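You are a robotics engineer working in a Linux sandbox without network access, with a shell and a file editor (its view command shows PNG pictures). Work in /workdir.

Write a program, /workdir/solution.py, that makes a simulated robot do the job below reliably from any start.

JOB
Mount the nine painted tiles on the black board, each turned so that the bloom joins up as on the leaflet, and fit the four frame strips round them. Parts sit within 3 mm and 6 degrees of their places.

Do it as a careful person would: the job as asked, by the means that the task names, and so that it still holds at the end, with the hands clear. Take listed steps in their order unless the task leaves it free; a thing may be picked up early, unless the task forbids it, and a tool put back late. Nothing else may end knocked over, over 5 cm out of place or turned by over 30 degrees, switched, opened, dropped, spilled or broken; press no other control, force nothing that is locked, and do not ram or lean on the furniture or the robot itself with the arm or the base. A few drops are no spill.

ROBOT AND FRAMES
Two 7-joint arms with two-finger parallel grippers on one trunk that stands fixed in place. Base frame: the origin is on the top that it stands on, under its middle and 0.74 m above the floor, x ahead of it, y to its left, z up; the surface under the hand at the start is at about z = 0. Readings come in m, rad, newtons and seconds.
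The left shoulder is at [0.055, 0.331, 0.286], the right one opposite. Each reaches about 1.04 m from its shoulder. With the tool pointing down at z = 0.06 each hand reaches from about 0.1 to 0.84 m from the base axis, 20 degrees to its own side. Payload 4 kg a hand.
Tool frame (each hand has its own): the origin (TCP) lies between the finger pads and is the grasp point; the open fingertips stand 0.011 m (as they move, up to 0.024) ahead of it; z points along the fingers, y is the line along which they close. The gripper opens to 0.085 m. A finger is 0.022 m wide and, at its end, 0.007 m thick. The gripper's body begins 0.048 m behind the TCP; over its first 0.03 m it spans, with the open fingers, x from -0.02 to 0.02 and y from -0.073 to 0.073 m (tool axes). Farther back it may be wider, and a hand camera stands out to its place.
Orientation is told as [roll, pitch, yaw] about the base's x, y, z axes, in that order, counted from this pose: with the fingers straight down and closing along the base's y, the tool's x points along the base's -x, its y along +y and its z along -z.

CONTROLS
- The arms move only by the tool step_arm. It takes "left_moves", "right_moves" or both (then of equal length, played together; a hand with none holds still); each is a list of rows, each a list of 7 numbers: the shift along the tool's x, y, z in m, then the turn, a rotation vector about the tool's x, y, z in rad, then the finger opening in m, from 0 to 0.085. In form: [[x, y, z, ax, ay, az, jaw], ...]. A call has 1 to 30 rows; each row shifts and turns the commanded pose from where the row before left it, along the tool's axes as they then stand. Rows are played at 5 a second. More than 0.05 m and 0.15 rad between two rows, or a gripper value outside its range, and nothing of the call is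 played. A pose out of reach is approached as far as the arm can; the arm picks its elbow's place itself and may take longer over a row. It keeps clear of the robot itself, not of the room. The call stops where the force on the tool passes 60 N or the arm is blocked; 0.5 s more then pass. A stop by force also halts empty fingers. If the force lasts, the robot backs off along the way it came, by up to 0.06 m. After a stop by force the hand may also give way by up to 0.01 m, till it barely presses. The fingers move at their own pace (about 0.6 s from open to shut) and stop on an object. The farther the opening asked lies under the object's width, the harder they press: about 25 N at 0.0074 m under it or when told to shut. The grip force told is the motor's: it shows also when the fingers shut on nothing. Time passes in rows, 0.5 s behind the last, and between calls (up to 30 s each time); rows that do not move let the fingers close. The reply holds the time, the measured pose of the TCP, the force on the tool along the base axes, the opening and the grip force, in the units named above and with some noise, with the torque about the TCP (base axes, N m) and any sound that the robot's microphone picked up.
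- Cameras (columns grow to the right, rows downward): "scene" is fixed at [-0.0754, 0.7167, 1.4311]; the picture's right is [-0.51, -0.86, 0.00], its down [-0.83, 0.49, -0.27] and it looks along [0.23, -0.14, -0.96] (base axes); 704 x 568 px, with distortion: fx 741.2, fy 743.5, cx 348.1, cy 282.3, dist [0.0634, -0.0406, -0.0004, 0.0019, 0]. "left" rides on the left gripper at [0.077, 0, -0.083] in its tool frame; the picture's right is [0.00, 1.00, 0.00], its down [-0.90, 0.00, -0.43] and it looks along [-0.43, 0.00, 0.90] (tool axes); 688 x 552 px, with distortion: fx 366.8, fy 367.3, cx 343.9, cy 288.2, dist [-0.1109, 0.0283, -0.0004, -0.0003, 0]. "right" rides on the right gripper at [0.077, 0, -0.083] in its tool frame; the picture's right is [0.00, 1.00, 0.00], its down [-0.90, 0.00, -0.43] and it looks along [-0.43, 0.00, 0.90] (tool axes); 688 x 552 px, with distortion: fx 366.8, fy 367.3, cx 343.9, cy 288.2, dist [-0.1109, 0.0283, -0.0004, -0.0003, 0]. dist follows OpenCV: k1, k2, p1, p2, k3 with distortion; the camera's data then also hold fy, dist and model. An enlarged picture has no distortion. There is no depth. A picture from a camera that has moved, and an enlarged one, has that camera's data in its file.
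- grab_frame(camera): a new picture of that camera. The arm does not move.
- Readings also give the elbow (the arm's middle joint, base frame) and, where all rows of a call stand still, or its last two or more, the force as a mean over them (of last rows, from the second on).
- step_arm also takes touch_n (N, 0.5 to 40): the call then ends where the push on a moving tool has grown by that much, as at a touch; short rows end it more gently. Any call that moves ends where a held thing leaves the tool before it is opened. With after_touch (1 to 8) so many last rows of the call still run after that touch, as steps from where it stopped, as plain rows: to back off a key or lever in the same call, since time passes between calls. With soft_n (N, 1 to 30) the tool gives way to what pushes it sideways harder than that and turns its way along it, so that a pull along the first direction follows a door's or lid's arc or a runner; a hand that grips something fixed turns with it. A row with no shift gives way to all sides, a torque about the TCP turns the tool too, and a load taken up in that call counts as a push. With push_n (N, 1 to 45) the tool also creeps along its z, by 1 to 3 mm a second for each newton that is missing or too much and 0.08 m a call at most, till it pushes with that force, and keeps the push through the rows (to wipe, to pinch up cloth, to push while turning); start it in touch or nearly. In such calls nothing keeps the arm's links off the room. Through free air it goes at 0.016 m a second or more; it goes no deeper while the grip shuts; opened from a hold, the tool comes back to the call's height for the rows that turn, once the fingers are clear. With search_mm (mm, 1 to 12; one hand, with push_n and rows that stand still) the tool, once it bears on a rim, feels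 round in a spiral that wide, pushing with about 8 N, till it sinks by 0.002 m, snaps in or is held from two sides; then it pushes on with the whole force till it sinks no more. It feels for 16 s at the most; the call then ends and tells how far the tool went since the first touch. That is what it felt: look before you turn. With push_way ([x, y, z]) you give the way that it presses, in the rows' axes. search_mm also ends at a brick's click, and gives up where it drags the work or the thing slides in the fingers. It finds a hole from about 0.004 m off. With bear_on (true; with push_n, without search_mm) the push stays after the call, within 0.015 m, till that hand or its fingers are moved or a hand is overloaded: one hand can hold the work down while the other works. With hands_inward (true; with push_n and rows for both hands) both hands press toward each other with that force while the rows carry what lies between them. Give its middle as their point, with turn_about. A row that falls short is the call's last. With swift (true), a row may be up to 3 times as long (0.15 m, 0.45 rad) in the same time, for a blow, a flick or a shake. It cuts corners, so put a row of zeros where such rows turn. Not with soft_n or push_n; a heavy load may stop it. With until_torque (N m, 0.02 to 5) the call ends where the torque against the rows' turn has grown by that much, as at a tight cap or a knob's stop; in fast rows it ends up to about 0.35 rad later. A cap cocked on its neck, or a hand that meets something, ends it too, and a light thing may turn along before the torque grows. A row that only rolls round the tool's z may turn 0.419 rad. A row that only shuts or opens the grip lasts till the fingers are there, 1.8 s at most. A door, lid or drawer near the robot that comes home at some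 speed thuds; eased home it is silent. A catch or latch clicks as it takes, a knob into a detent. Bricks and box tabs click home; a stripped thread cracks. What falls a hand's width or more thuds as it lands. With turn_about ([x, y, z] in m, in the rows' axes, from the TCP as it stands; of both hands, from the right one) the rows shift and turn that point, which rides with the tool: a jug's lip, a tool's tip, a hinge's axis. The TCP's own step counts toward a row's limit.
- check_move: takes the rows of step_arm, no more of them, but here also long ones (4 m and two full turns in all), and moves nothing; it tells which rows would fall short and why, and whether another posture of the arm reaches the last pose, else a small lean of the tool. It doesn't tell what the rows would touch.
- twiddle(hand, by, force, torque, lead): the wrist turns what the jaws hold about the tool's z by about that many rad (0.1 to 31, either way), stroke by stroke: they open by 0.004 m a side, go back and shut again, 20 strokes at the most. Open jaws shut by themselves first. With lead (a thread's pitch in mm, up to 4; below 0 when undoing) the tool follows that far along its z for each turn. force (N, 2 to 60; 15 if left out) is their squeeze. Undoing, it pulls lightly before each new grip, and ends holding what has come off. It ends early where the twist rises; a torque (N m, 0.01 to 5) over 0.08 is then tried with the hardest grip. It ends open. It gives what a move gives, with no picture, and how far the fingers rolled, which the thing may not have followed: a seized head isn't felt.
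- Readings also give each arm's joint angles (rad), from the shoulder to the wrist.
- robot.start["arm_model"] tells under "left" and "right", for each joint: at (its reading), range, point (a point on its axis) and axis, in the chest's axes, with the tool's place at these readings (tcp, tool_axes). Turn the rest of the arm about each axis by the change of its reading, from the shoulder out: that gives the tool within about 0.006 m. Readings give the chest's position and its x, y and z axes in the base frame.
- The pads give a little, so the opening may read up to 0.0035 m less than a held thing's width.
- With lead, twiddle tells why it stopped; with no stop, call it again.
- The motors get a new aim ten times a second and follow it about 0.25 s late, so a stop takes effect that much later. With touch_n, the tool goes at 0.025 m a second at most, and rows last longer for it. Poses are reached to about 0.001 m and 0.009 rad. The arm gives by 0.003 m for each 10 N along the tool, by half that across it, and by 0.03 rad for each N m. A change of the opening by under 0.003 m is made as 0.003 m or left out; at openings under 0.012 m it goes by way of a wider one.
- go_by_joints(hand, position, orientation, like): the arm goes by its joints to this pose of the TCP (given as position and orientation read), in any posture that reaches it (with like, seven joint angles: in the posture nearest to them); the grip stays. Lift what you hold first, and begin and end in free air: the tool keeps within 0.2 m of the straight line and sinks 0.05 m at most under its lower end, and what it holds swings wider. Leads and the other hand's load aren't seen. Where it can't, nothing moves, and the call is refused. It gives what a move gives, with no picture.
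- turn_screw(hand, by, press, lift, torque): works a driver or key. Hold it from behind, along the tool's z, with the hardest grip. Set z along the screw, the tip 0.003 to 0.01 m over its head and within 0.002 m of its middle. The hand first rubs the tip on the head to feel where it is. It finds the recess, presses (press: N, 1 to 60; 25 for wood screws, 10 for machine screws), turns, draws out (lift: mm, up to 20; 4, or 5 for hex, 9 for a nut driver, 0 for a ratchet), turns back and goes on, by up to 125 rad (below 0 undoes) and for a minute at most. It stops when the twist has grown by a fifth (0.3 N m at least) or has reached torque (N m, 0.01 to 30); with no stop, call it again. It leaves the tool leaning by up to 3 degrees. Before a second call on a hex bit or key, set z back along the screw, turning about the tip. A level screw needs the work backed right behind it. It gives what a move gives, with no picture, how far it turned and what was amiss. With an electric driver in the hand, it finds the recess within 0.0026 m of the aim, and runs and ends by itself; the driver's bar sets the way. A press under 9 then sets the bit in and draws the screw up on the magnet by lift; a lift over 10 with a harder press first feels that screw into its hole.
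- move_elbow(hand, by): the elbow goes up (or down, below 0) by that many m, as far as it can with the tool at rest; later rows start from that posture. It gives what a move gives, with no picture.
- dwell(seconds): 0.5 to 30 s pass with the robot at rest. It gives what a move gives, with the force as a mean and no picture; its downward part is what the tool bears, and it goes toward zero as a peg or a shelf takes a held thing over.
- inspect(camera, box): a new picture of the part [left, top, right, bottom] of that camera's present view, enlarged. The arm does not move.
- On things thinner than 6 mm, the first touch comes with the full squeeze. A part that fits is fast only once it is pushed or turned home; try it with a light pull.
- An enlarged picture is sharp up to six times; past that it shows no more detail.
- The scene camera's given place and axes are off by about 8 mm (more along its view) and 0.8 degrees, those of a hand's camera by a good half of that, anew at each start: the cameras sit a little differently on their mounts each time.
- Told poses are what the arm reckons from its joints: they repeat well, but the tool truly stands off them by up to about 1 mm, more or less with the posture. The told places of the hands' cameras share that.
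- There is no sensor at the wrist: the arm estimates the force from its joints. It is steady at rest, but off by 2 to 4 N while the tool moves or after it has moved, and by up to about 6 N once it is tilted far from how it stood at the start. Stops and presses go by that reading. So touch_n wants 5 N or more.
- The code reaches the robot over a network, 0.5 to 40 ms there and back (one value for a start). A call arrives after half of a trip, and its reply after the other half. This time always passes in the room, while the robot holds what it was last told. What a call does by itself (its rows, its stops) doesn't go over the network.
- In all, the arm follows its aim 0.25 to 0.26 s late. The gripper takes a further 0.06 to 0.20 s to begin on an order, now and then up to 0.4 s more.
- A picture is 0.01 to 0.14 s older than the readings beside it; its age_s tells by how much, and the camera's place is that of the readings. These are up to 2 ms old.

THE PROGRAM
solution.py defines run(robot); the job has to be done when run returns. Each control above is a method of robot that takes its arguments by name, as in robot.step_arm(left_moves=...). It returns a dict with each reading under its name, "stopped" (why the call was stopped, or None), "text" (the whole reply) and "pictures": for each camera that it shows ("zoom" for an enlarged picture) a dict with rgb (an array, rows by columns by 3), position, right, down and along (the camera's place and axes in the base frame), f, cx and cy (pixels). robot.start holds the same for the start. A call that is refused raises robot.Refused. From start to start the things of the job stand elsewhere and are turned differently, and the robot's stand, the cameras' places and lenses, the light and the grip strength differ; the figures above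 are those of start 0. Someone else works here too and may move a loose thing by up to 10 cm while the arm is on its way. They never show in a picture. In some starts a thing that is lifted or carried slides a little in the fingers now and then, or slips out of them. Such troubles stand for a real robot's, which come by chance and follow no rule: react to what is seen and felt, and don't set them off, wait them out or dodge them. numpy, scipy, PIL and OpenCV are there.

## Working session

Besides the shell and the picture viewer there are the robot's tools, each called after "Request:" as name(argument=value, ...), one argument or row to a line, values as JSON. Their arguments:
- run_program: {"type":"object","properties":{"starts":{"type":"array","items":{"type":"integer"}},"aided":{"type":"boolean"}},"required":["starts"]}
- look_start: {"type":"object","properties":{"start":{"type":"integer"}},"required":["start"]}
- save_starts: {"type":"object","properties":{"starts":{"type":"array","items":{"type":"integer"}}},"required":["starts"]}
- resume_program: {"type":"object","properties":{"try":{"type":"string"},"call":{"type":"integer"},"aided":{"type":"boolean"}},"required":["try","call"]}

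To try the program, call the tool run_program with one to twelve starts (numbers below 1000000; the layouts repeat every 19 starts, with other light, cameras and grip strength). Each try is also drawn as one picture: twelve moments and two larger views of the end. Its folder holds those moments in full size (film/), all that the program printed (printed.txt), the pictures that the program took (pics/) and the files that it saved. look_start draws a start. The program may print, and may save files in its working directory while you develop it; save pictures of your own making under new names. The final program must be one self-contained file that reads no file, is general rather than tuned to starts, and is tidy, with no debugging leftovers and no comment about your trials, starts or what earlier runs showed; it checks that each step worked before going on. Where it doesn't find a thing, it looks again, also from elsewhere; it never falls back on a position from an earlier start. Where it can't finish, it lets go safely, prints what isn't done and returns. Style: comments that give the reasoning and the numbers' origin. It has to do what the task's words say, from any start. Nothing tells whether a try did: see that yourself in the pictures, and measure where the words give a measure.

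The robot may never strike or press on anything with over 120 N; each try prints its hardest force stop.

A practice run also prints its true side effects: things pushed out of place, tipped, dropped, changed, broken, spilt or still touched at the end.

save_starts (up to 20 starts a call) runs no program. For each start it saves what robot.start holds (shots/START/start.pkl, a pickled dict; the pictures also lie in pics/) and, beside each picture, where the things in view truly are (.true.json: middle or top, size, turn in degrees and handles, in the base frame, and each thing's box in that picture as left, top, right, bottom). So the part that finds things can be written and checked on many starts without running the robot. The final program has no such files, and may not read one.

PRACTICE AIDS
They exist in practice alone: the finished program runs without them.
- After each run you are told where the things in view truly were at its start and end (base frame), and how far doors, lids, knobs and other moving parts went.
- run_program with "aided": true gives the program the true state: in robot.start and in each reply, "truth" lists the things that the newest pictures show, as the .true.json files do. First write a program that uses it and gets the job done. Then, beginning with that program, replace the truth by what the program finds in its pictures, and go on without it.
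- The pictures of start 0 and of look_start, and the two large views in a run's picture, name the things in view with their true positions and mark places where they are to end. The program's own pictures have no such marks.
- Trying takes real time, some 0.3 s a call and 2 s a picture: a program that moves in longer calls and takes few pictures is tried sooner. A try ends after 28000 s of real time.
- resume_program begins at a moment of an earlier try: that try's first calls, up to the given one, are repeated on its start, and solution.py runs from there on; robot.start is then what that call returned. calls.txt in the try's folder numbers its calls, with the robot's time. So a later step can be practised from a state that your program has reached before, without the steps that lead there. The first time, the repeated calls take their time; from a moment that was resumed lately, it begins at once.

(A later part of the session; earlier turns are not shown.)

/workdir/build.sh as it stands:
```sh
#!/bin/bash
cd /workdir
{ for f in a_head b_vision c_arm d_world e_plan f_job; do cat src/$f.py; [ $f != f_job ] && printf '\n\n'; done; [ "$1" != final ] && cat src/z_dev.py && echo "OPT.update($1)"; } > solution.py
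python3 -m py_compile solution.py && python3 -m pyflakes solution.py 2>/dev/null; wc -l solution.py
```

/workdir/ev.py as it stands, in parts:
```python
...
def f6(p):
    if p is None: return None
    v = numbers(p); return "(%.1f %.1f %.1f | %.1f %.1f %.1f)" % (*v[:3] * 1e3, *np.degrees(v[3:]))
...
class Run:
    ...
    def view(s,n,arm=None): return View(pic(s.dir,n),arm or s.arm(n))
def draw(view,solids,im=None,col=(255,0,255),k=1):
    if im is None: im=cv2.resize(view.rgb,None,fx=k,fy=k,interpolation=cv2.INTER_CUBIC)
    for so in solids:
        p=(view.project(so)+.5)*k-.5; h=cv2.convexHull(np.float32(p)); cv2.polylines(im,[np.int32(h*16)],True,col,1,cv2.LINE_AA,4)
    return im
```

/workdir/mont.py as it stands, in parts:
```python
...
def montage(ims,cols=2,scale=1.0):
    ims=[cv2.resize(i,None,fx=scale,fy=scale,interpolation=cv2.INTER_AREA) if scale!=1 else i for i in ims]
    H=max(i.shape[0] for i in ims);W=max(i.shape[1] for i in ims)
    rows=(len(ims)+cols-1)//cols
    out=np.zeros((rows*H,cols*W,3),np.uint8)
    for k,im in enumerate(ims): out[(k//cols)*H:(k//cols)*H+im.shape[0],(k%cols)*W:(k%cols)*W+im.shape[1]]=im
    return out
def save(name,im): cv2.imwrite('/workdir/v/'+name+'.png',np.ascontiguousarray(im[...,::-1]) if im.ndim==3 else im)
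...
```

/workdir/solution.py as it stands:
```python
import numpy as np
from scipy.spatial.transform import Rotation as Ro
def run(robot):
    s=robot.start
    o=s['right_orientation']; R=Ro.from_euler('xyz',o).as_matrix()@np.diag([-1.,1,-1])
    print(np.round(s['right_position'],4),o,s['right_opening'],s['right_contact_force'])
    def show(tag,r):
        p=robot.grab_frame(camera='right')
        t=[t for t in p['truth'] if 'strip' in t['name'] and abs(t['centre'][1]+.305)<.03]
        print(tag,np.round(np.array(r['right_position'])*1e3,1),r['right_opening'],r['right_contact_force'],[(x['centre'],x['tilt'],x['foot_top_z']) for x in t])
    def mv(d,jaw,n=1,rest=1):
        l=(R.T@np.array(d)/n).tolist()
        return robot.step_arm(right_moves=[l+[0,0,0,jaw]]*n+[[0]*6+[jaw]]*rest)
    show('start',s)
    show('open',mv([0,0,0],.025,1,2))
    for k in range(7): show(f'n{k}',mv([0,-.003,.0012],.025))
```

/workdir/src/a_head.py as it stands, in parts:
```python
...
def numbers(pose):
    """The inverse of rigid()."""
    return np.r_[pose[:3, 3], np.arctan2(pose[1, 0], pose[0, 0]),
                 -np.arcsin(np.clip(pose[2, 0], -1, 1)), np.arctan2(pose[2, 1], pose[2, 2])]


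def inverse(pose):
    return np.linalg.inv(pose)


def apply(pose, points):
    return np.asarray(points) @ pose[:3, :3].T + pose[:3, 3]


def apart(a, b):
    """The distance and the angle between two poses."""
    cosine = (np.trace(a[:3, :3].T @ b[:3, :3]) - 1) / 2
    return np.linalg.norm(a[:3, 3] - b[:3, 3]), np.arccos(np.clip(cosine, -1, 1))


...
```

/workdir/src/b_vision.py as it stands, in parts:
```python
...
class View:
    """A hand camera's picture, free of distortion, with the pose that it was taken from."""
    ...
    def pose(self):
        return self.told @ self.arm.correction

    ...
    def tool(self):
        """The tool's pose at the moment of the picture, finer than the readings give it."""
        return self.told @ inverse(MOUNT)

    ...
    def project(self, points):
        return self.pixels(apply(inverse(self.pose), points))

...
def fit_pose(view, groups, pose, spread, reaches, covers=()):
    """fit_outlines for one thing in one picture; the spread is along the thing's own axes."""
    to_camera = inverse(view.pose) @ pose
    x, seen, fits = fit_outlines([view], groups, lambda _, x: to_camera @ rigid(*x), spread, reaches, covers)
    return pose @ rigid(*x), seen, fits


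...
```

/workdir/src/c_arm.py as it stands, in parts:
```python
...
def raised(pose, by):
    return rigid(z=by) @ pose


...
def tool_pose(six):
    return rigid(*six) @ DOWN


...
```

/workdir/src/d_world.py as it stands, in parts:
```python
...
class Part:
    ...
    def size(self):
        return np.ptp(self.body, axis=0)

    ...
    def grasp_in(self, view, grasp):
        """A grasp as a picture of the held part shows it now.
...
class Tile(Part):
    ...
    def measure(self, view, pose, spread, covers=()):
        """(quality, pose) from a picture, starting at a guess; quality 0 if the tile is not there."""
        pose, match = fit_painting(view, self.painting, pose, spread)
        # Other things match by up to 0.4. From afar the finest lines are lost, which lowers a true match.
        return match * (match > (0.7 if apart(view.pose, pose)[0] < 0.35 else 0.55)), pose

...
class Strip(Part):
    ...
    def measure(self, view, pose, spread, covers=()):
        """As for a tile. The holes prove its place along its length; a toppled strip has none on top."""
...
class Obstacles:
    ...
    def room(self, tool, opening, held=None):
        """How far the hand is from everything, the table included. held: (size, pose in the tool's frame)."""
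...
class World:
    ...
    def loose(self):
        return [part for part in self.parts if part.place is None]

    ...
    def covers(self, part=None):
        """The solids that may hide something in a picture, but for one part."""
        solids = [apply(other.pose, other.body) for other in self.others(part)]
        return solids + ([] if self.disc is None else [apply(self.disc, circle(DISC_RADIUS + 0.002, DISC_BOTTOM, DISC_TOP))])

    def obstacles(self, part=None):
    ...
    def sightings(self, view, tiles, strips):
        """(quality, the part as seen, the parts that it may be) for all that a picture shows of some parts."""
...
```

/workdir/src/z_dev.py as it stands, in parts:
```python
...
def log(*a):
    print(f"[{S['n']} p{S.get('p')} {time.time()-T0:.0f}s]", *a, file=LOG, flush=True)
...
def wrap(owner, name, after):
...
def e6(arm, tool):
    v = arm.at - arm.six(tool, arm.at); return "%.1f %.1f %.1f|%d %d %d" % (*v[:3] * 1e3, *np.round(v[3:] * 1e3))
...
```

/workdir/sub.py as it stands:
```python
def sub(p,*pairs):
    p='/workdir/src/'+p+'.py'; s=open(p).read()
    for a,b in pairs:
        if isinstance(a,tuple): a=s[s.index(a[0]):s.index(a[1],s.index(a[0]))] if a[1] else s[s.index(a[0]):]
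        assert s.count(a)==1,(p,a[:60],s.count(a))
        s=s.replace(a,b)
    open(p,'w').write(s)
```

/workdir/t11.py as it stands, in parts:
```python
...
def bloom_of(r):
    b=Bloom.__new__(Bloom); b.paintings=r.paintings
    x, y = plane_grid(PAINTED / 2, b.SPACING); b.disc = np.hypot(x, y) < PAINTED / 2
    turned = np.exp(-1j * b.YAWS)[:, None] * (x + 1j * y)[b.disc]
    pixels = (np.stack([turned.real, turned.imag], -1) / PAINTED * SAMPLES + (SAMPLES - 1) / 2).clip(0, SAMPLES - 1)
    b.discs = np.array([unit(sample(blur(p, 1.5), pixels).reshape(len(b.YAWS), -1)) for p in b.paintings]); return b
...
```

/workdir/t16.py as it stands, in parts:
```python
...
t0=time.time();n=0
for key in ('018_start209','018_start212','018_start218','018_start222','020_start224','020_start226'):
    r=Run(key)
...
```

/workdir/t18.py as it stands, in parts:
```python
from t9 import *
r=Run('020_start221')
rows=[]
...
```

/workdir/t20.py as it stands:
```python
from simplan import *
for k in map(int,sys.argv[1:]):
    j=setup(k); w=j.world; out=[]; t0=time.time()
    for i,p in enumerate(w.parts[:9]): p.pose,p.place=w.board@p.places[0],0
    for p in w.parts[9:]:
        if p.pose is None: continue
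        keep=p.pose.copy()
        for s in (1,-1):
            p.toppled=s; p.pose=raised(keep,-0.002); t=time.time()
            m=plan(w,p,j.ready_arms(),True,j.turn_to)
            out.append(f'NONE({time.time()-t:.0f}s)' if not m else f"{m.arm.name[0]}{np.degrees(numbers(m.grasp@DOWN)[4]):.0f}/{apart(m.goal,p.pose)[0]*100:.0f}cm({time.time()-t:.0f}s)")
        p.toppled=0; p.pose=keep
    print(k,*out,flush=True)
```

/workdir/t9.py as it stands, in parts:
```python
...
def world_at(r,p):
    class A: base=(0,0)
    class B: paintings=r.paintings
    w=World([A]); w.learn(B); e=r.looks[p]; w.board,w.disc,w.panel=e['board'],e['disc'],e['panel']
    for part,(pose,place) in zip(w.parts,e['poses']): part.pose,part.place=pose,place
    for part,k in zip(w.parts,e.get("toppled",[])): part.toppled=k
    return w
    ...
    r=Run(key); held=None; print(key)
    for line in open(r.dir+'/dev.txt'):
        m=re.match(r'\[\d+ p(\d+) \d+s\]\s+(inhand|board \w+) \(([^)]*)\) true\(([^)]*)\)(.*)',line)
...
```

```bash
cd /workdir; cat > exp_lib.py <<'E'
import numpy as np
from scipy.spatial.transform import Rotation as Ro
def rigid(x=0.0, y=0.0, z=0.0, yaw=0.0, pitch=0.0, roll=0.0):
    T=np.eye(4); T[:3,:3]=Ro.from_euler('xyz',[roll,pitch,yaw]).as_matrix(); T[:3,3]=x,y,z; return T
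DOWN=np.diag([-1.,1,-1,1]); inv=np.linalg.inv
def tip(o): return np.sqrt(0.0571 ** 2 - (o / 2 - 0.0055) ** 2) - 0.0325
class H:
    def __init__(s,robot): s.r=robot; s.read(robot.start); s.aim=s.at; s.jaw=.01
    def read(s,r): s.last=r; s.at=rigid(*r['right_position'],*r['right_orientation'][::-1])@DOWN
    def rows(s,T,step=.02,jaw=None):
        if jaw: s.jaw=jaw
        D=inv(s.aim)@T; rv=Ro.from_matrix(D[:3,:3]).as_rotvec(); n=int(np.ceil(max(np.linalg.norm(D[:3,3])/step,np.linalg.norm(rv)/.12,1e-6)))
        P=[]
        for k in range(n+1):
            X=np.eye(4); X[:3,:3]=Ro.from_rotvec(rv*k/n).as_matrix(); X[:3,3]=D[:3,3]*k/n; P.append(X)
        s.aim=T
        return [[*(d:=inv(a)@b)[:3,3].tolist(),*Ro.from_matrix(d[:3,:3]).as_rotvec().tolist(),s.jaw] for a,b in zip(P,P[1:])]
    def play(s,rows,rest=1,**k):
        s.read(s.r.step_arm(right_moves=rows+[[0]*6+[s.jaw]]*rest,**k))
        if s.last['stopped']: s.aim=s.at
    def go(s,T,step=.02,jaw=None,fix=False,**k):
        s.play(s.rows(T,step,jaw),**k)
        if fix: s.aim=s.aim.copy(); s.aim[:3,3]=s.at[:3,3]
    def strip(s):
        t=[t for t in s.r.grab_frame(camera='right')['truth'] if 'strip' in t['name'] and t['centre'][1]<-.245 and t['centre'][0]>.28]
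        return t[0]
up=lambda T,z: rigid(z=z)@T
def trial(h,depth,roll,dz,release):
    t=h.strip(); top=t['foot_top_z'][1]; w=.022 if top<.02 else .018; yaw=np.radians((t['yaw']+90)%180-90)
    P=rigid(*t['centre'][:2],top/2,yaw); g=rigid(z=top/2-depth+tip(w))@DOWN
    h.go(up(P@g,.03),jaw=w+.02); h.go(up(P@g,.008),fix=True); h.go(P@g,.005); g=inv(P)@h.at; g[:3,:3]=DOWN[:3,:3]; g[1,3]=0
    h.jaw=w-.012; h.play([],2); h.go(up(h.aim,.04))
    r=np.radians(roll); goal=rigid(.38,-.31,w/2*np.sin(r)+top/2*np.cos(r),0,0,r); T=goal@g
    h.go(up(T,.03)); h.go(up(T,.008),fix=True); h.go(up(T,dz),.004)
    t=h.strip(); before=(t['foot_top_z'],t['tilt'],h.last['right_contact_force'][2])
    release(h,w,r)
    h.go(up(h.aim,.05),jaw=w+.01); h.go(rigid(.38,-.31,.11)@DOWN)
    return before,h.strip()['foot_top_z'][1]!=top
def exp(h,name,depth,roll,dz,release,n=1):
    out=[]
    for _ in range(n):
        if h.strip()['foot_top_z'][1]>.02: trial(h,.005,48,0,plain())
        out.append(trial(h,depth,roll,dz,release))
    print(name,depth,roll,dz,out,flush=True)
def plain(o=.003):
    def f(h,w,r):
        h.jaw=w+o; h.play([],2); h.mid=h.strip()['tilt']; print('  mid',h.mid,end=' '); h.go(rigid(0,-.033,.013)@h.aim,.004)
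    return f
def moving(v,o=.003,slope=0.,n=4):
    def f(h,w,r):
        rows=h.rows(rigid(0,-v,0)@h.aim,1)
        rows+=h.rows(rigid(0,-v*n,v*n*slope)@h.aim,v*1.2,jaw=w+o)+h.rows(rigid(0,-.02,.008)@h.aim,.005)
        h.play(rows)
    return f
E
cat exp_lib.py > solution.py; cat >> solution.py <<'E'
def run(robot):
    h=H(robot); h.go(up(h.aim,.04)); h.go(rigid(.38,-.31,.06)@DOWN); h.go(rigid(.38,-.31,.0355)@DOWN,.005); h.jaw=.04; h.play([],2); h.go(rigid(.38,-.31,.11)@DOWN)
    exp(h,'plain',.007,42,0.0005,plain())
    exp(h,'plain',.009,40,0.0,plain())
    exp(h,'plain',.006,48,0.0,plain())
    exp(h,'plain',.005,52,0.0,plain())
    exp(h,'plain',.005,55,0.0,plain())
    exp(h,'plain',.004,58,0.0,plain())
    exp(h,'move',.007,42,0.0,moving(.004))
    exp(h,'move',.007,42,0.0,moving(.01))
    exp(h,'move',.005,50,0.0,moving(.004))
    exp(h,'move',.005,50,0.0,moving(.01))
E
```

```text
(no output)
```

Request:
resume_program(
  try="021_start235",
  call=272,
  aided=true,
)

```text
start 235: the program ran to its end; ended at 674 s after 231 calls; force stops 0; side effects: none; picture: runs/023_start235/film.png
truly, at the start (base frame, m): black mounting board middle [0.362, -0.074, 0.018], turned -84.0 degrees; blue bloom tile middle [0.375, 0.403, 0.01], turned 108.0 degrees; purple bloom tile middle [0.572, 0.36, 0.01], turned 144.0 degrees; pink bloom tile middle [0.348, 0.26, 0.01], turned -35.0 degrees; teal bloom tile middle [0.547, 0.231, 0.01], turned 6.0 degrees; white bloom tile middle [0.089, 0.232, 0.01], turned -145.0 degrees; red bloom tile middle [0.439, 0.13, 0.01], turned 167.0 degrees; yellow bloom tile middle [0.364, 0.124, 0.01], turned -89.0 degrees; orange bloom tile middle [0.158, 0.091, 0.01], turned 0.0 degrees; oak frame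 strip middle [0.358, -0.235, 0.011], turned 0.0 degrees; oak frame strip middle [0.328, -0.29, 0.011], turned 0.0 degrees; oak frame strip middle [0.358, -0.339, 0.011], turned -1.0 degrees; oak frame strip middle [0.225, -0.418, 0.011], turned -179.0 degrees; leaflet middle [0.663, -0.066, 0.133], turned -90.0 degrees
truly, at the end (base frame, m): black mounting board middle [0.362, -0.074, 0.018], turned -84.0 degrees; purple bloom tile middle [0.572, 0.36, 0.01], turned 144.0 degrees; pink bloom tile middle [0.348, 0.26, 0.01], turned -35.0 degrees; teal bloom tile middle [0.547, 0.231, 0.01], turned 6.0 degrees; white bloom tile middle [0.089, 0.232, 0.01], turned -145.0 degrees; red bloom tile middle [0.439, 0.13, 0.01], turned 167.0 degrees; yellow bloom tile middle [0.364, 0.124, 0.01], turned -89.0 degrees; orange bloom tile middle [0.158, 0.091, 0.01], turned 0.0 degrees; oak frame strip middle [0.179, -0.212, 0.011], turned -20.0 degrees; oak frame strip middle [0.378, -0.332, 0.011], turned 0.0 degrees; oak frame strip middle [0.249, -0.085, 0.024], turned 96.0 degrees; oak frame strip middle [0.375, -0.186, 0.024], turned -174.0 degrees; painted clock face middle [0.358, -0.588, 0.048], turned -90.0 degrees; face rest middle [0.358, -0.585, 0.023], turned -90.0 degrees; leaflet middle [0.663, -0.066, 0.133], turned -90.0 degrees
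  mid 59 plain 0.007 42 0.0005 [(([0.001, 0.029], 48, -0.5), False)]
  mid 56 plain 0.009 40 0.0 [(([0.0, 0.028], 50, -0.9), True)]
  mid 52   mid 90 plain 0.006 48 0.0 [(([0.0, 0.028], 137, -0.5), False)]
  mid 90 plain 0.005 52 0.0 [(([0.0, 0.029], 142, -0.4), False)]
  mid 149 plain 0.005 55 0.0 [(([0.0, 0.029], 145, 0.1), True)]
  mid 129   mid 28 plain 0.004 58 0.0 [(([0.0, 0.029], 31, 0.8), True)]
  mid 53 move 0.007 42 0.0 [(([0.0, 0.029], 133, -0.5), False)]
move 0.007 42 0.0 [(([0.0, 0.028], 132, -0.6), False)]
move 0.005 50 0.0 [(([0.0, 0.029], 140, -1.6), True)]
  mid 126 move 0.005 50 0.0 [(([0.0, 0.028], 40, -0.9), True)]
```

```bash
cd /workdir; sed -i 's/rigid(.38,-.31,w/rigid(.40,-.262,w/; s/t\[.centre.\]\[1\]<-.245/t["centre"][1]<-.225/; s/h.go(rigid(0,-.033,.013)@h.aim,.004)/h.go(rigid(0,-.02,.008)@h.aim,.004)/' exp_lib.py; cat exp_lib.py > solution.py; cat >> solution.py <<'E'
def run(robot):
    h=H(robot); h.go(up(h.aim,.04)); h.go(rigid(.38,-.31,.06)@DOWN); h.go(rigid(.38,-.31,.0355)@DOWN,.005); h.jaw=.04; h.play([],2); h.go(rigid(.38,-.31,.11)@DOWN)
    global trial
    t0=trial
    def trial(h,d,r,dz,rel): return t0(h,d,55 if (d,r)==(.005,48) else r,dz,rel)
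    for d,r,dz in ((.005,58,0),(.005,62,0),(.005,66,0),(.005,70,0),(.007,58,0),(.007,62,0),(.005,60,.0015),(.005,62,.003),(.007,62,.003),(.007,66,.005)):
        exp(h,'plain',d,r,dz,plain())
E
```

```text
(no output)
```

Request:
resume_program(
  try="021_start235",
  call=272,
  aided=true,
)

```text
start 235: the program ran to its end; ended at 684 s after 239 calls; force stops 0; side effects: none; picture: runs/024_start235/film.png
truly, at the start (base frame, m): black mounting board middle [0.362, -0.074, 0.018], turned -84.0 degrees; blue bloom tile middle [0.375, 0.403, 0.01], turned 108.0 degrees; purple bloom tile middle [0.572, 0.36, 0.01], turned 144.0 degrees; pink bloom tile middle [0.348, 0.26, 0.01], turned -35.0 degrees; teal bloom tile middle [0.547, 0.231, 0.01], turned 6.0 degrees; white bloom tile middle [0.089, 0.232, 0.01], turned -145.0 degrees; red bloom tile middle [0.439, 0.13, 0.01], turned 167.0 degrees; yellow bloom tile middle [0.364, 0.124, 0.01], turned -89.0 degrees; orange bloom tile middle [0.158, 0.091, 0.01], turned 0.0 degrees; oak frame strip middle [0.358, -0.235, 0.011], turned 0.0 degrees; oak frame strip middle [0.328, -0.29, 0.011], turned 0.0 degrees; oak frame strip middle [0.358, -0.339, 0.011], turned -1.0 degrees; oak frame strip middle [0.225, -0.418, 0.011], turned -179.0 degrees; leaflet middle [0.663, -0.066, 0.133], turned -90.0 degrees
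truly, at the end (base frame, m): black mounting board middle [0.362, -0.074, 0.018], turned -84.0 degrees; purple bloom tile middle [0.572, 0.36, 0.01], turned 144.0 degrees; pink bloom tile middle [0.348, 0.26, 0.01], turned -35.0 degrees; teal bloom tile middle [0.547, 0.231, 0.01], turned 6.0 degrees; white bloom tile middle [0.089, 0.232, 0.01], turned -145.0 degrees; red bloom tile middle [0.439, 0.13, 0.01], turned 167.0 degrees; yellow bloom tile middle [0.364, 0.124, 0.01], turned -89.0 degrees; orange bloom tile middle [0.158, 0.091, 0.01], turned 0.0 degrees; oak frame strip middle [0.177, -0.208, 0.011], turned -17.0 degrees; oak frame strip middle [0.401, -0.259, 0.009], turned 0.0 degrees; oak frame strip middle [0.249, -0.085, 0.024], turned 96.0 degrees; oak frame strip middle [0.375, -0.186, 0.024], turned -174.0 degrees; painted clock face middle [0.358, -0.585, 0.048], turned -90.0 degrees; face rest middle [0.358, -0.585, 0.023], turned -90.0 degrees; leaflet middle [0.663, -0.066, 0.133], turned -90.0 degrees
  mid 30 plain 0.005 58 0 [(([0.0, 0.028], 32, -0.8), True)]
  mid 59   mid 147 plain 0.005 62 0 [(([0.0, 0.029], 152, -0.2), True)]
  mid 118   mid 34 plain 0.005 66 0 [(([0.003, 0.031], 26, 11.9), True)]
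  mid 10   mid 90 plain 0.005 70 0 [(([0.006, 0.034], 156, 35.3), False)]
  mid 145 plain 0.007 58 0 [(([0.0, 0.029], 148, 1.3), True)]
  mid 121   mid 90 plain 0.007 62 0 [(([0.002, 0.03], 28, 5.0), False)]
  mid 90 plain 0.005 60 0.0015 [(([0.001, 0.03], 30, 0.7), False)]
  mid 90 plain 0.005 62 0.003 [(([0.002, 0.031], 28, 0.0), False)]
  mid 90 plain 0.007 62 0.003 [(([0.003, 0.031], 28, -0.5), False)]
  mid 90 plain 0.007 66 0.005 [(([0.006, 0.034], 25, 5.3), False)]
```

```bash
cd /workdir; sed -i 's/h.go(up(T,dz),.004)/h.go(up(T,dz),.004,touch_n=8)/' exp_lib.py; cat exp_lib.py > solution.py; cat >> solution.py <<'E'
def run(robot):
    h=H(robot); h.go(up(h.aim,.04)); h.go(rigid(.38,-.31,.06)@DOWN); h.go(rigid(.38,-.31,.0355)@DOWN,.005); h.jaw=.04; h.play([],2); h.go(rigid(.38,-.31,.11)@DOWN)
    global trial
    t0=trial
    def trial(h,d,r,dz,rel): return t0(h,d,55 if (d,r)==(.005,48) else r,dz,rel)
    for d,r,dz in ((.005,56,-.001),(.005,56,-.002),(.005,56,-.004),(.0065,56,-.001),(.0065,56,-.003),(.0035,56,-.002),(.005,59,-.001),(.005,59,-.003),(.0065,59,-.002),(.0035,59,-.002),(.005,53,-.002)):
        exp(h,'plain',d,r,dz,plain())
    for d,r,dz in ((.005,56,-.001),(.005,56,-.003),(.0065,56,-.002),(.0035,56,-.002),(.005,53,-.002),(.005,56,.001)):
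        exp(h,'move',d,r,dz,moving(.004))
E
```

```text
(no output)
```

Request:
resume_program(
  try="021_start235",
  call=272,
  aided=true,
)

```text
start 235: the program ran to its end; ended at 1016 s after 538 calls; force stops 0; side effects: none; picture: runs/025_start235/film.png
truly, at the start (base frame, m): black mounting board middle [0.362, -0.074, 0.018], turned -84.0 degrees; blue bloom tile middle [0.375, 0.403, 0.01], turned 108.0 degrees; purple bloom tile middle [0.572, 0.36, 0.01], turned 144.0 degrees; pink bloom tile middle [0.348, 0.26, 0.01], turned -35.0 degrees; teal bloom tile middle [0.547, 0.231, 0.01], turned 6.0 degrees; white bloom tile middle [0.089, 0.232, 0.01], turned -145.0 degrees; red bloom tile middle [0.439, 0.13, 0.01], turned 167.0 degrees; yellow bloom tile middle [0.364, 0.124, 0.01], turned -89.0 degrees; orange bloom tile middle [0.158, 0.091, 0.01], turned 0.0 degrees; oak frame strip middle [0.358, -0.235, 0.011], turned 0.0 degrees; oak frame strip middle [0.328, -0.29, 0.011], turned 0.0 degrees; oak frame strip middle [0.358, -0.339, 0.011], turned -1.0 degrees; oak frame strip middle [0.225, -0.418, 0.011], turned -179.0 degrees; leaflet middle [0.663, -0.066, 0.133], turned -90.0 degrees
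truly, at the end (base frame, m): black mounting board middle [0.362, -0.074, 0.018], turned -84.0 degrees; purple bloom tile middle [0.572, 0.36, 0.01], turned 144.0 degrees; pink bloom tile middle [0.348, 0.26, 0.01], turned -35.0 degrees; teal bloom tile middle [0.547, 0.231, 0.01], turned 6.0 degrees; white bloom tile middle [0.089, 0.232, 0.01], turned -145.0 degrees; red bloom tile middle [0.439, 0.13, 0.01], turned 167.0 degrees; yellow bloom tile middle [0.364, 0.124, 0.01], turned -89.0 degrees; orange bloom tile middle [0.158, 0.091, 0.01], turned 0.0 degrees; oak frame strip middle [0.178, -0.21, 0.011], turned -18.0 degrees; oak frame strip middle [0.4, -0.272, 0.011], turned 0.0 degrees; oak frame strip middle [0.249, -0.085, 0.024], turned 96.0 degrees; oak frame strip middle [0.375, -0.186, 0.024], turned -174.0 degrees; painted clock face middle [0.358, -0.585, 0.048], turned -90.0 degrees; face rest middle [0.358, -0.585, 0.023], turned -90.0 degrees; leaflet middle [0.663, -0.066, 0.133], turned -90.0 degrees
  mid 29 plain 0.005 56 -0.001 [(([0.0, 0.028], 34, 2.6), True)]
  mid 61   mid 150 plain 0.005 56 -0.002 [(([0.0, 0.028], 147, 4.4), True)]
  mid 120   mid 30 plain 0.005 56 -0.004 [(([0.0, 0.028], 34, 1.0), True)]
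  mid 59   mid 145 plain 0.0065 56 -0.001 [(([0.0, 0.028], 146, 4.5), True)]
  mid 121   mid 32 plain 0.0065 56 -0.003 [(([0.0, 0.028], 34, 0.2), True)]
  mid 59   mid 152 plain 0.0035 56 -0.002 [(([0.0, 0.028], 146, 6.6), True)]
  mid 120   mid 33 plain 0.005 59 -0.001 [(([0.0, 0.028], 31, 1.4), True)]
  mid 59   mid 148 plain 0.005 59 -0.003 [(([0.0, 0.028], 149, 6.2), True)]
  mid 122   mid 35 plain 0.0065 59 -0.002 [(([0.0, 0.029], 31, 5.9), True)]
  mid 59   mid 151 plain 0.0035 59 -0.002 [(([0.0, 0.028], 149, 3.8), True)]
  mid 121   mid 29 plain 0.005 53 -0.002 [(([0.0, 0.028], 37, 1.7), True)]
  mid 57 move 0.005 56 -0.001 [(([0.0, 0.028], 146, 1.8), True)]
  mid 120 move 0.005 56 -0.003 [(([0.0, 0.028], 34, 6.5), True)]
  mid 58 move 0.0065 56 -0.002 [(([0.0, 0.028], 147, 5.6), True)]
  mid 122 move 0.0035 56 -0.002 [(([0.0, 0.028], 34, 6.5), True)]
  mid 59 move 0.005 53 -0.002 [(([0.0, 0.028], 143, 3.3), True)]
  mid 123 move 0.005 56 0.001 [(([0.001, 0.03], 34, 0.2), True)]
```

```bash
cd /workdir; python3 - <<'E'
from t9 import *
r=Run('021_start235'); ims=[]
for p in (28+1,129,133,133+2,77+0):
    v=r.view(p); e=r.looks[p]
    ts=[t for t in e['truth'] if 'strip' in t['name']]
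    t=min(ts,key=lambda t:np.linalg.norm(v.tool[:2,3]-t['centre'][:2])); print(p,t['centre'],t['tilt'])
    g=rigid(*t['centre'],np.radians(t['yaw']))
    P=v.project(apply(g,[(-.07,0,.011),(.07,0,.011)])); c=P[P[:,1].argmin()].astype(int)
    im=cv2.copyMakeBorder(v.rgb,200,200,200,200,0)[c[1]+130:c[1]+270,c[0]+150:c[0]+250]; ims.append(cv2.resize(im,None,fx=3,fy=3,interpolation=cv2.INTER_CUBIC))
save('m',np.hstack(ims))
E
```

```text
29 [0.225, -0.418, 0.011] 0
129 [0.348, -0.344, 0.011] 180
133 [0.442, -0.23, 0.011] 180
135 [0.52, -0.057, 0.068] 180
77 [0.35, 0.039, 0.024] 0
```

View /workdir/v/m.png

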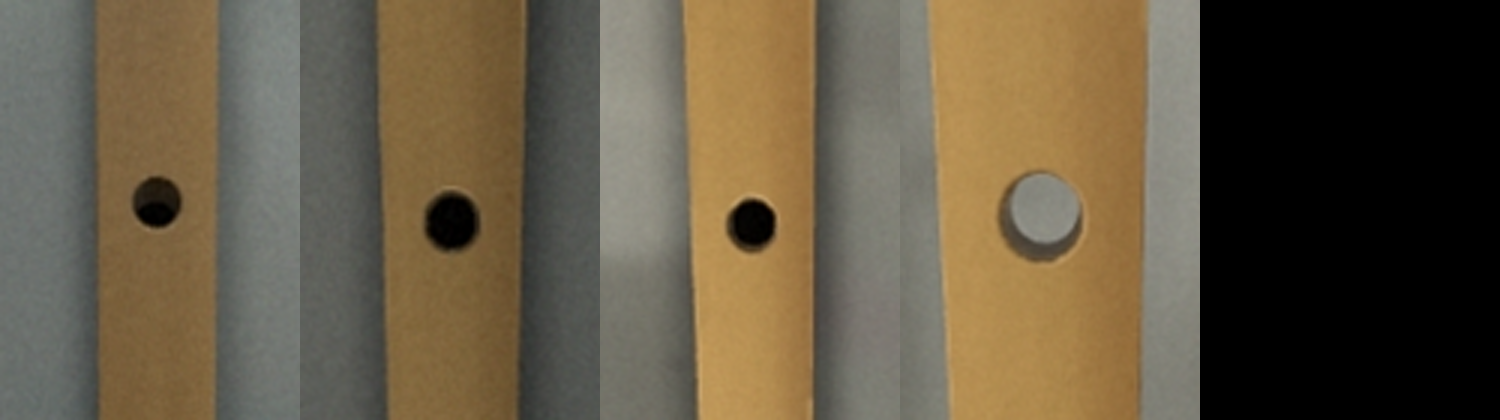

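```bash
cd /workdir; cat > t21.py <<'E'
from t9 import *
from t11 import bloom_of
r=Run('021_start235'); w=world_at(r,68); w.bloom=bloom_of(r); part=w.parts[10]; part.pose=None; part.heading=(1,0,0)
import builtins
_f=fit_outlines
def fo(*a,**k):
    o=_f(*a,**k); builtins.LAST=f'{o[2].tolist()}/{o[1].tolist()}'; return o
w.sightings.__func__.__globals__['fit_outlines']=fo
ims=[]
for p in list(range(69,83))+list(range(88,102)):
    v=r.view(p)
    for q,s,_ in w.sightings(v,[],[part]):
        if q and (not s.toppled or np.hypot(s.pose[0,3]-.354,s.pose[1,3]+.356)>.01):
            s.measure(v,s.pose,s.leaning,w.covers()); print(p,round(q),s.toppled,f6(s.pose),LAST)
            im=draw(v,[apply(s.pose,s.body)]+[apply(s.pose,h+(0,0,.011)) for h in HOLES],k=2); c=(v.project(s.pose[None,:3,3])[0]*2).astype(int)
            ims.append(cv2.copyMakeBorder(im,400,400,400,400,0)[c[1]+150:c[1]+650,c[0]+150:c[0]+650])
save('m',montage(ims[:6],3))
E
python3 t21.py
```

```text
77 62 0 (174.2 496.1 32.5 | -178.3 5.8 -1.5) [68, 13]/[94, 32]
91 66 0 (400.6 -353.0 11.0 | -177.8 -0.0 0.0) [59, 8]/[89, 16]
```

View /workdir/v/m.png

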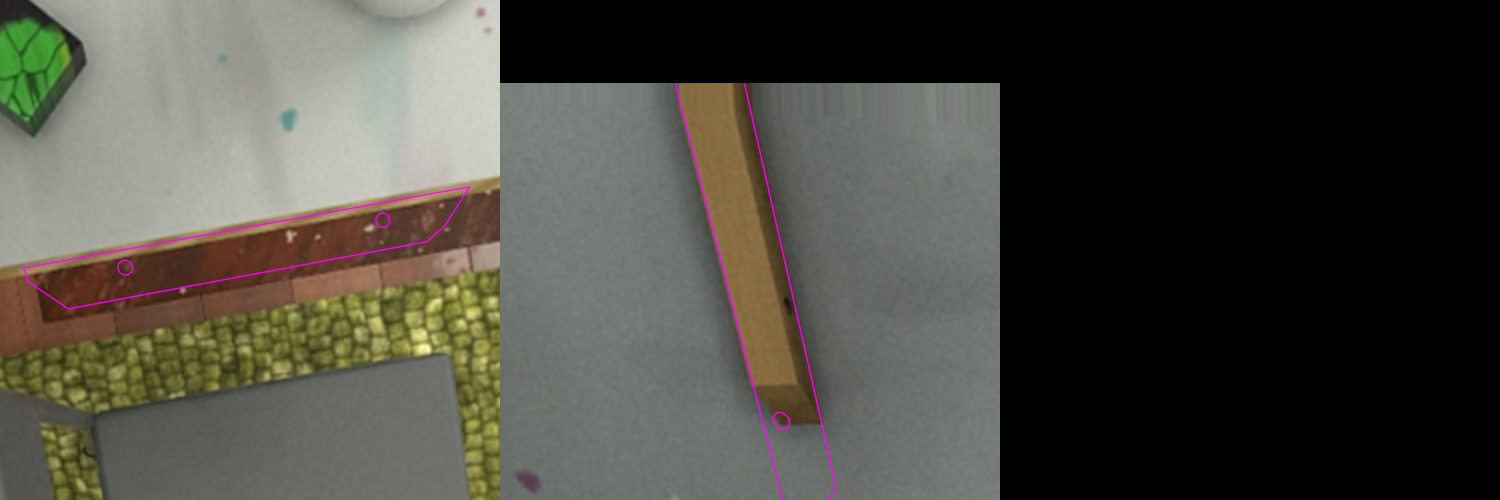

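```bash
cd /workdir; cat > t22.py <<'E'
from t9 import *
_ch=View.channel
View.channel=lambda s,n: -_ch(s,'warm') if n=='cold' else _ch(s,n)
out=[]
for key in ('018_start209','018_start212','018_start218','018_start222','020_start224','020_start226','020_start221','021_start229','021_start235'):
    r=Run(key)
    for line in open(r.dir+'/dev.txt'):
        m=re.match(r'\[\d+ p(\d+) \d+s\]\s+(inhand|track strip\d True) \(([^)]*)\) true\(([^)]*)\)(.*)',line)
        if not m: continue
        p=int(m[1]); e=r.looks[p]; est=np.array([float(x) for x in m[3].replace('|','').split()]); tr=m[4].replace('|','').split()
        if m[2]=='inhand' and e['opening']>.02 or int(tr[4][1:])>20: continue
        g=rigid(*est[:3]/1e3,*np.radians(est[3:])); v=r.view(p); row=[m[2]=='inhand',abs(est[2]-24)<1.5]
        if np.linalg.norm(est[:3]-np.float64(tr[:3]))>6: continue
        cov=[] if row[0] else [c for c in world_at(r,p).covers() if np.linalg.norm(c.mean(0)-g[:3,3])>0.05]
        ps=[]
        for ch in ('dark','cold'):
            pose,seen,fits=fit_pose(v,[('warm',[STRIP_BODY]),(ch,[h+(0,0,.011) for h in HOLES])],g,(0.01, 0.001, 0.01, 0.01, 0.2, 0.01) if row[0] else FLAT,WIDE,cov)
            row+=list(fits/np.maximum(seen,(65,12))); ps.append(pose)
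        out.append(row+list(numbers(inverse(ps[0])@ps[1])[[0,2,4]]*(1e3,1e3,57.3)))
out=np.array(out,float)
for name,k in (('hand',out[:,0]==1),('loose',(out[:,0]==0)&(out[:,1]==0)),('mounted',(out[:,0]==0)&(out[:,1]==1))):
    o=out[k]; P=lambda x:np.round(np.percentile(x,[0,3,10,30]),2)
    print(name,len(o),'edge',P(o[:,2]),'dark',P(o[:,2]*o[:,3]),'cold',P(o[:,4]*o[:,5]),'diff',np.round(o[:,6:].mean(0),2),np.round(o[:,6:].std(0),2))
E
python3 t22.py
```

```text
hand 114 edge [0.63 0.75 0.8  0.9 ] dark [0.54 0.64 0.72 0.82] cold [0.16 0.6  0.74 0.87] diff [ 0.01 -0.12 -0.04] [0.45 0.32 0.17]
loose 75 edge [0.46 0.73 0.96 0.99] dark [0.46 0.66 0.85 0.97] cold [0.46 0.67 0.85 0.97] diff [-0.  0. -0.] [0.05 0.   0.  ]
mounted 97 edge [0.94 0.96 0.99 1.  ] dark [0.74 0.89 0.98 1.  ] cold [0.77 0.93 0.97 1.  ] diff [ 0. -0. -0.] [0.05 0.   0.  ]
```

```bash
cd /workdir; python3 - <<'E'
from sub import sub
sub('d_world',
(("            if fits[0] < max(40, 0.6 * seen[0]):\n                break","            pose = slid"),
'''            outline, holes = fits / np.maximum(seen, (65, 12))  # a hole has 16 points; too little in view is no proof
            if outline < 0.6:
                break
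            if outline * holes > 0.45:  # other wood reaches 0.35
                return fits.sum() * (not self.toppled), pose
            covered, slid = self.slid(view, pose, covers)
            if apart(slid, pose)[0] < 0.005:
                return covered * outline * bool(self.toppled and outline > 0.75 and seen[1] >= 8), pose
'''),
("        near = free if quality else guess\n","        quality *= free[2, 3] > self.size[2] / 2 - 0.004  # not sunk into the table\n        near = free if quality else guess\n"),
("# its x axis before it was last lost from sight","# its x axis when a hand last had it"),
("    def resting(self",'''    def held_by(self, tool, grasp):
        self.pose = tool @ inverse(grasp)
        self.heading = self.pose[:3, 0]

    def resting(self'''))
sub('f_job',
("        near, part.heading = np.r_[part.pose[:2, 3], 0.01], part.pose[:3, 0]\n","        near = np.r_[part.pose[:2, 3], 0.01]\n"),
("        move.grasp = part.grasp_in(view, move.grasp)\n        part.pose = view.tool @ inverse(move.grasp)\n",
 "        if not part.toppled:  # which shows neither holes nor ends from here\n            move.grasp = part.grasp_in(view, move.grasp)\n        part.held_by(view.tool, move.grasp)\n"),
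("            part.pose, move.origin = arm.tool @ inverse(move.grasp), None\n","            part.held_by(arm.tool, move.grasp)\n            move.origin = None\n"),
('"""Lowers a part onto a free spot."""','"""Lowers a part onto a free spot, till it surely touches."""'),
("raised(tool, -0.002)","raised(tool, -0.003)"),
('"""Nudges a toppled strip from its edge onto its foot, guided by jaws that are just loose."""',
 '"""Lets a strip that stands on its edge lean on the lower finger, and draws that finger from under it."""'))
sub('e_plan',
(("ON_EDGE = ","\n\n\n@dataclass"),"ON_EDGE = np.radians(56)  # a toppled strip is past its balance from 51 degrees of roll; the hand meets the table at 63"),
("(0.007,) if part.toppled","(0.005,) if part.toppled"),
(("def nudged","def free_spots"),'''def nudged(tool, goal):
    """Where the tool goes for a strip on its edge to sink onto its foot: 2 cm the way that it leans, and a little up."""
    return rigid(*0.025 * goal[:2, 2], 0.008) @ tool


'''),
("def free_spots(world, obstacles, part, arms):","def free_spots(world, obstacles, part, arms, roll):"),
('''by rising cost.

    A toppled strip is set on its edge there, once it has been seen lying flat: only then is it sure which side is up.
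    """''','by rising cost."""'),
("    here, roll = numbers(part.pose), rigid(roll=-part.toppled * part.lies_low * ON_EDGE)\n","    here, rolled = numbers(part.pose), rigid(roll=roll)\n"),
("distance > 0.04 * (not part.toppled) and","(roll or distance > 0.04) and"),
("-apply(roll, part.body)","-apply(rolled, part.body)"),("spot @ roll))","spot @ rolled))"),
(("        tools = [raised(goal @ grasp, 0.002)","            yield cost, None"),
'''        tool = raised(goal @ grasp, 0.01 * (goal[2, 2] < 0.9))  # the hand's boxes are 1 cm too large under a roll
        tools = [tool, nudged(tool, goal), raised(nudged(tool, goal), LOOK)]
        if all(map(arm.reaches, tools)) and all(obstacles.room(tool, part.width + RELEASE) > 0.003 for tool in tools):
'''),
(("    spots = None if onto_board","\n    def goals"),'''    spots = None
    if part.toppled or not onto_board:
        # A toppled strip is rolled back once it has been seen lying flat: only then is it sure which side is up.
        spots = free_spots(world, obstacles, part, arms, -part.toppled * ON_EDGE * (onto_board and part.lies_low))
'''))
E
(timeout 280 python3 t20.py 0 3 5 &  timeout 280 python3 t20.py 12 13 1; wait); awk -F'[][ ]' '$2>=470 && $2<=490' runs/021_start229/dev.txt | cut -c1-190;
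```

```text
(leaflet guessed) 0 l-0/33cm(13s) l-0/37cm(8s) l-0/41cm(8s) l-0/38cm(5s) l-0/47cm(7s) l-0/5cm(4s) l-0/52cm(7s) l-0/4cm(4s)
12 l-0/33cm(26s) l-0/38cm(15s) l-0/37cm(8s) l-0/42cm(15s) l-0/42cm(10s) l-0/47cm(9s) r-0/3cm(6s) r-0/10cm(12s)
3 r-0/38cm(15s) r-0/38cm(10s) r-0/10cm(7s) r-0/14cm(6s) r-0/19cm(9s) r-0/13cm(27s) r-0/7cm(7s) r-0/4cm(7s)
13 r-0/5cm(7s) r-0/13cm(8s) r-0/4cm(6s) r-0/40cm(7s) l-0/5cm(10s) l-0/7cm(6s) r-0/5cm(16s) r-0/1cm(6s)
5 r-0/29cm(9s) r-0/37cm(30s) r-0/42cm(21s) r-0/36cm(15s) r-0/41cm(9s) r-0/46cm(9s) r-0/54cm(7s) r-0/45cm(6s)
[471 p93 465s]   lower -0.2 -0.0 -0.3|2 5 0 > 0.4 0.5 -0.2|2 5 0 
[474 p94 467s]   inhand (223.4 203.7 56.1 | -39.3 0.1 -0.0) true(224 203 56 | -39 t90) g (-0.5 0.1 26.5 | 180.0 0.4 0.0) [90, 0]/[90, 32]
[477 p95 474s]   inhand (163.8 68.9 61.5 | -125.5 -0.3 42.3) true(173 81 62 | -125 t48) g (-16.5 0.1 26.4 | 180.0 0.2 0.2) [65, 0]/[79, 32]
[482 p95 477s]   lower 0.6 -0.4 0.3|5 -5 -6 > 0.1 0.1 1.4|5 1 -9 
[487 p95 479s] TROUBLE in carry_out the right arm did not arrive: it fell short
```

```bash
cd /workdir; python3 - <<'E'
from sub import sub
sub('z_dev',("log('TROUBLE in', name, e)","log('TROUBLE in', name, e, *([(np.round(a[0].joints, 2), e6(a[0], tool_pose(a[1][-1])))] if name == 'follow' else []))"),
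("wrap(Job, 'carry_out', lambda r, *a: None)\n","wrap(Job, 'carry_out', lambda r, *a: None)\nwrap(Arm, 'follow', lambda r, *a: None)\n"))
E
cat > dr.sh <<'E'
#!/bin/bash
for d in "$@"; do echo == $d; grep -E "DROP|found|PLAN|TROUBLE|False|FEEL|touch|stopped|check:|Error|END" $d/dev.txt | awk '/PLAN/{f=1} f' | sed 's/^\[\([0-9]*\) p\([0-9]*\) [0-9]*s\]/\1 p\2/; s/ lift \[0. 0.\]//; s/-0\.0 /0 /g; s/ 0\.0/ 0/g' | grep -v "induced" | awk '/PLAN/ && !/None/ && prev ~ /PLAN/ && prev !~ /None/ {prev=$0; next} {print; prev=$0}' | cut -c1-${W:-135}; done
E
chmod +x dr.sh; ./build.sh "skip=1, tiles=4, tile=5, strip=4, modes=['part','board','part','board','free'], rolls=[0,0,0,1.0,-1.0], rest=.7"
```

```text
1712 solution.py
```

Request:
run_program(
  starts=[236,238],
  aided=true,
)

```text
start 236: the program ran to its end; ended at 745 s after 500 calls; force stops 0; side effects: none; picture: runs/026_start236/film.png
truly, at the start (base frame, m): black mounting board middle [0.389, -0.001, 0.018], turned -89.0 degrees; blue bloom tile middle [0.136, 0.129, 0.01], turned 11.0 degrees; purple bloom tile middle [0.464, 0.42, 0.01], turned 11.0 degrees; pink bloom tile middle [0.251, 0.185, 0.01], turned -91.0 degrees; teal bloom tile middle [0.526, 0.322, 0.01], turned -116.0 degrees; white bloom tile middle [0.5, 0.19, 0.01], turned 80.0 degrees; red bloom tile middle [0.268, 0.363, 0.01], turned 31.0 degrees; green bloom tile middle [0.189, -0.021, 0.01], turned 174.0 degrees; yellow bloom tile middle [0.416, 0.315, 0.01], turned 2.0 degrees; orange bloom tile middle [0.142, 0.259, 0.01], turned -173.0 degrees; oak frame strip middle [0.427, -0.175, 0.011], turned -4.0 degrees; oak frame strip middle [0.375, -0.228, 0.011], turned -179.0 degrees; oak frame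 strip middle [0.418, -0.28, 0.011], turned -4.0 degrees; oak frame strip middle [0.315, -0.406, 0.011], turned -167.0 degrees; leaflet middle [0.679, -0.115, 0.133], turned -88.0 degrees
truly, at the end (base frame, m): black mounting board middle [0.389, -0.001, 0.018], turned -89.0 degrees; blue bloom tile middle [0.136, 0.129, 0.01], turned 11.0 degrees; purple bloom tile middle [0.464, 0.42, 0.01], turned 11.0 degrees; pink bloom tile middle [0.251, 0.185, 0.01], turned -90.0 degrees; teal bloom tile middle [0.388, 0.064, 0.023], turned -89.0 degrees; white bloom tile middle [0.5, 0.19, 0.01], turned 80.0 degrees; red bloom tile middle [0.268, 0.363, 0.01], turned 31.0 degrees; green bloom tile middle [0.454, 0.066, 0.023], turned -89.0 degrees; yellow bloom tile middle [0.161, 0.04, 0.01], turned 15.0 degrees; orange bloom tile middle [0.456, -0.066, 0.023], turned -89.0 degrees; oak frame strip middle [0.427, -0.175, 0.011], turned -4.0 degrees; oak frame strip middle [0.375, -0.228, 0.011], turned -179.0 degrees; oak frame strip middle [0.418, -0.28, 0.011], turned -4.0 degrees; oak frame strip middle [0.315, -0.406, 0.011], turned -167.0 degrees; painted clock face middle [0.358, -0.535, 0.048], turned -90.0 degrees; face rest middle [0.358, -0.535, 0.023], turned -90.0 degrees
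Trouble: induced drop
Trouble: induced drop
Trouble: induced drop
Trouble: induced drop
Trouble: induced drop
Not done: the tile for row 1, column 2 is not mounted.
Not done: frame strip 1 is not mounted.
Not done: frame strip 2 is not mounted.
Not done: frame strip 3 is not mounted.
Not done: frame strip 4 is not mounted.

start 238: the program ran to its end; ended at 765 s after 492 calls; force stops 0; side effects: none; picture: runs/026_start238/film.png
truly, at the start (base frame, m): black mounting board middle [0.326, 0.069, 0.018], turned 178.0 degrees; blue bloom tile middle [0.14, 0.174, 0.01], turned 116.0 degrees; purple bloom tile middle [0.373, 0.39, 0.01], turned 92.0 degrees; pink bloom tile middle [0.395, 0.465, 0.01], turned -14.0 degrees; teal bloom tile middle [0.49, 0.383, 0.01], turned -17.0 degrees; white bloom tile middle [0.234, 0.394, 0.01], turned -169.0 degrees; red bloom tile middle [0.501, 0.252, 0.01], turned 75.0 degrees; yellow bloom tile middle [0.528, 0.482, 0.01], turned -61.0 degrees; orange bloom tile middle [0.255, 0.285, 0.01], turned -159.0 degrees; oak frame strip middle [0.363, -0.09, 0.011], turned -1.0 degrees; oak frame strip middle [0.381, -0.14, 0.011], turned -176.0 degrees; oak frame strip middle [0.358, -0.189, 0.011], turned -1.0 degrees; oak frame strip middle [0.236, -0.241, 0.011], turned 6.0 degrees; leaflet middle [0.666, 0.193, 0.133], turned -92.0 degrees
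truly, at the end (base frame, m): black mounting board middle [0.326, 0.069, 0.018], turned 178.0 degrees; blue bloom tile middle [0.14, 0.174, 0.01], turned 116.0 degrees; purple bloom tile middle [0.373, 0.39, 0.01], turned 92.0 degrees; pink bloom tile middle [0.395, 0.465, 0.01], turned -14.0 degrees; teal bloom tile middle [0.342, 0.249, 0.01], turned 65.0 degrees; white bloom tile middle [0.234, 0.394, 0.01], turned -169.0 degrees; red bloom tile middle [0.501, 0.252, 0.01], turned 75.0 degrees; green bloom tile middle [0.394, 0.133, 0.023], turned -91.0 degrees; yellow bloom tile middle [0.391, 0.066, 0.023], turned -92.0 degrees; orange bloom tile middle [0.39, 0.001, 0.023], turned -92.0 degrees; oak frame strip middle [0.364, -0.091, 0.011], turned -2.0 degrees; oak frame strip middle [0.381, -0.14, 0.011], turned -176.0 degrees; oak frame strip middle [0.358, -0.189, 0.011], turned -1.0 degrees; oak frame strip middle [0.236, -0.241, 0.011], turned 6.0 degrees; clock movement middle [0.268, -0.825, 0.025], turned -84.0 degrees; painted clock face middle [0.358, -0.435, 0.048], turned -90.0 degrees
Trouble: induced drop
Trouble: induced drop
Trouble: induced drop
Trouble: induced drop
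Trouble: induced drop
Not done: the tile for row 2, column 1 is not mounted.
Not done: frame strip 1 is not mounted.
Not done: frame strip 2 is not mounted.
Not done: frame strip 3 is not mounted.
Not done: frame strip 4 is not mounted.
```

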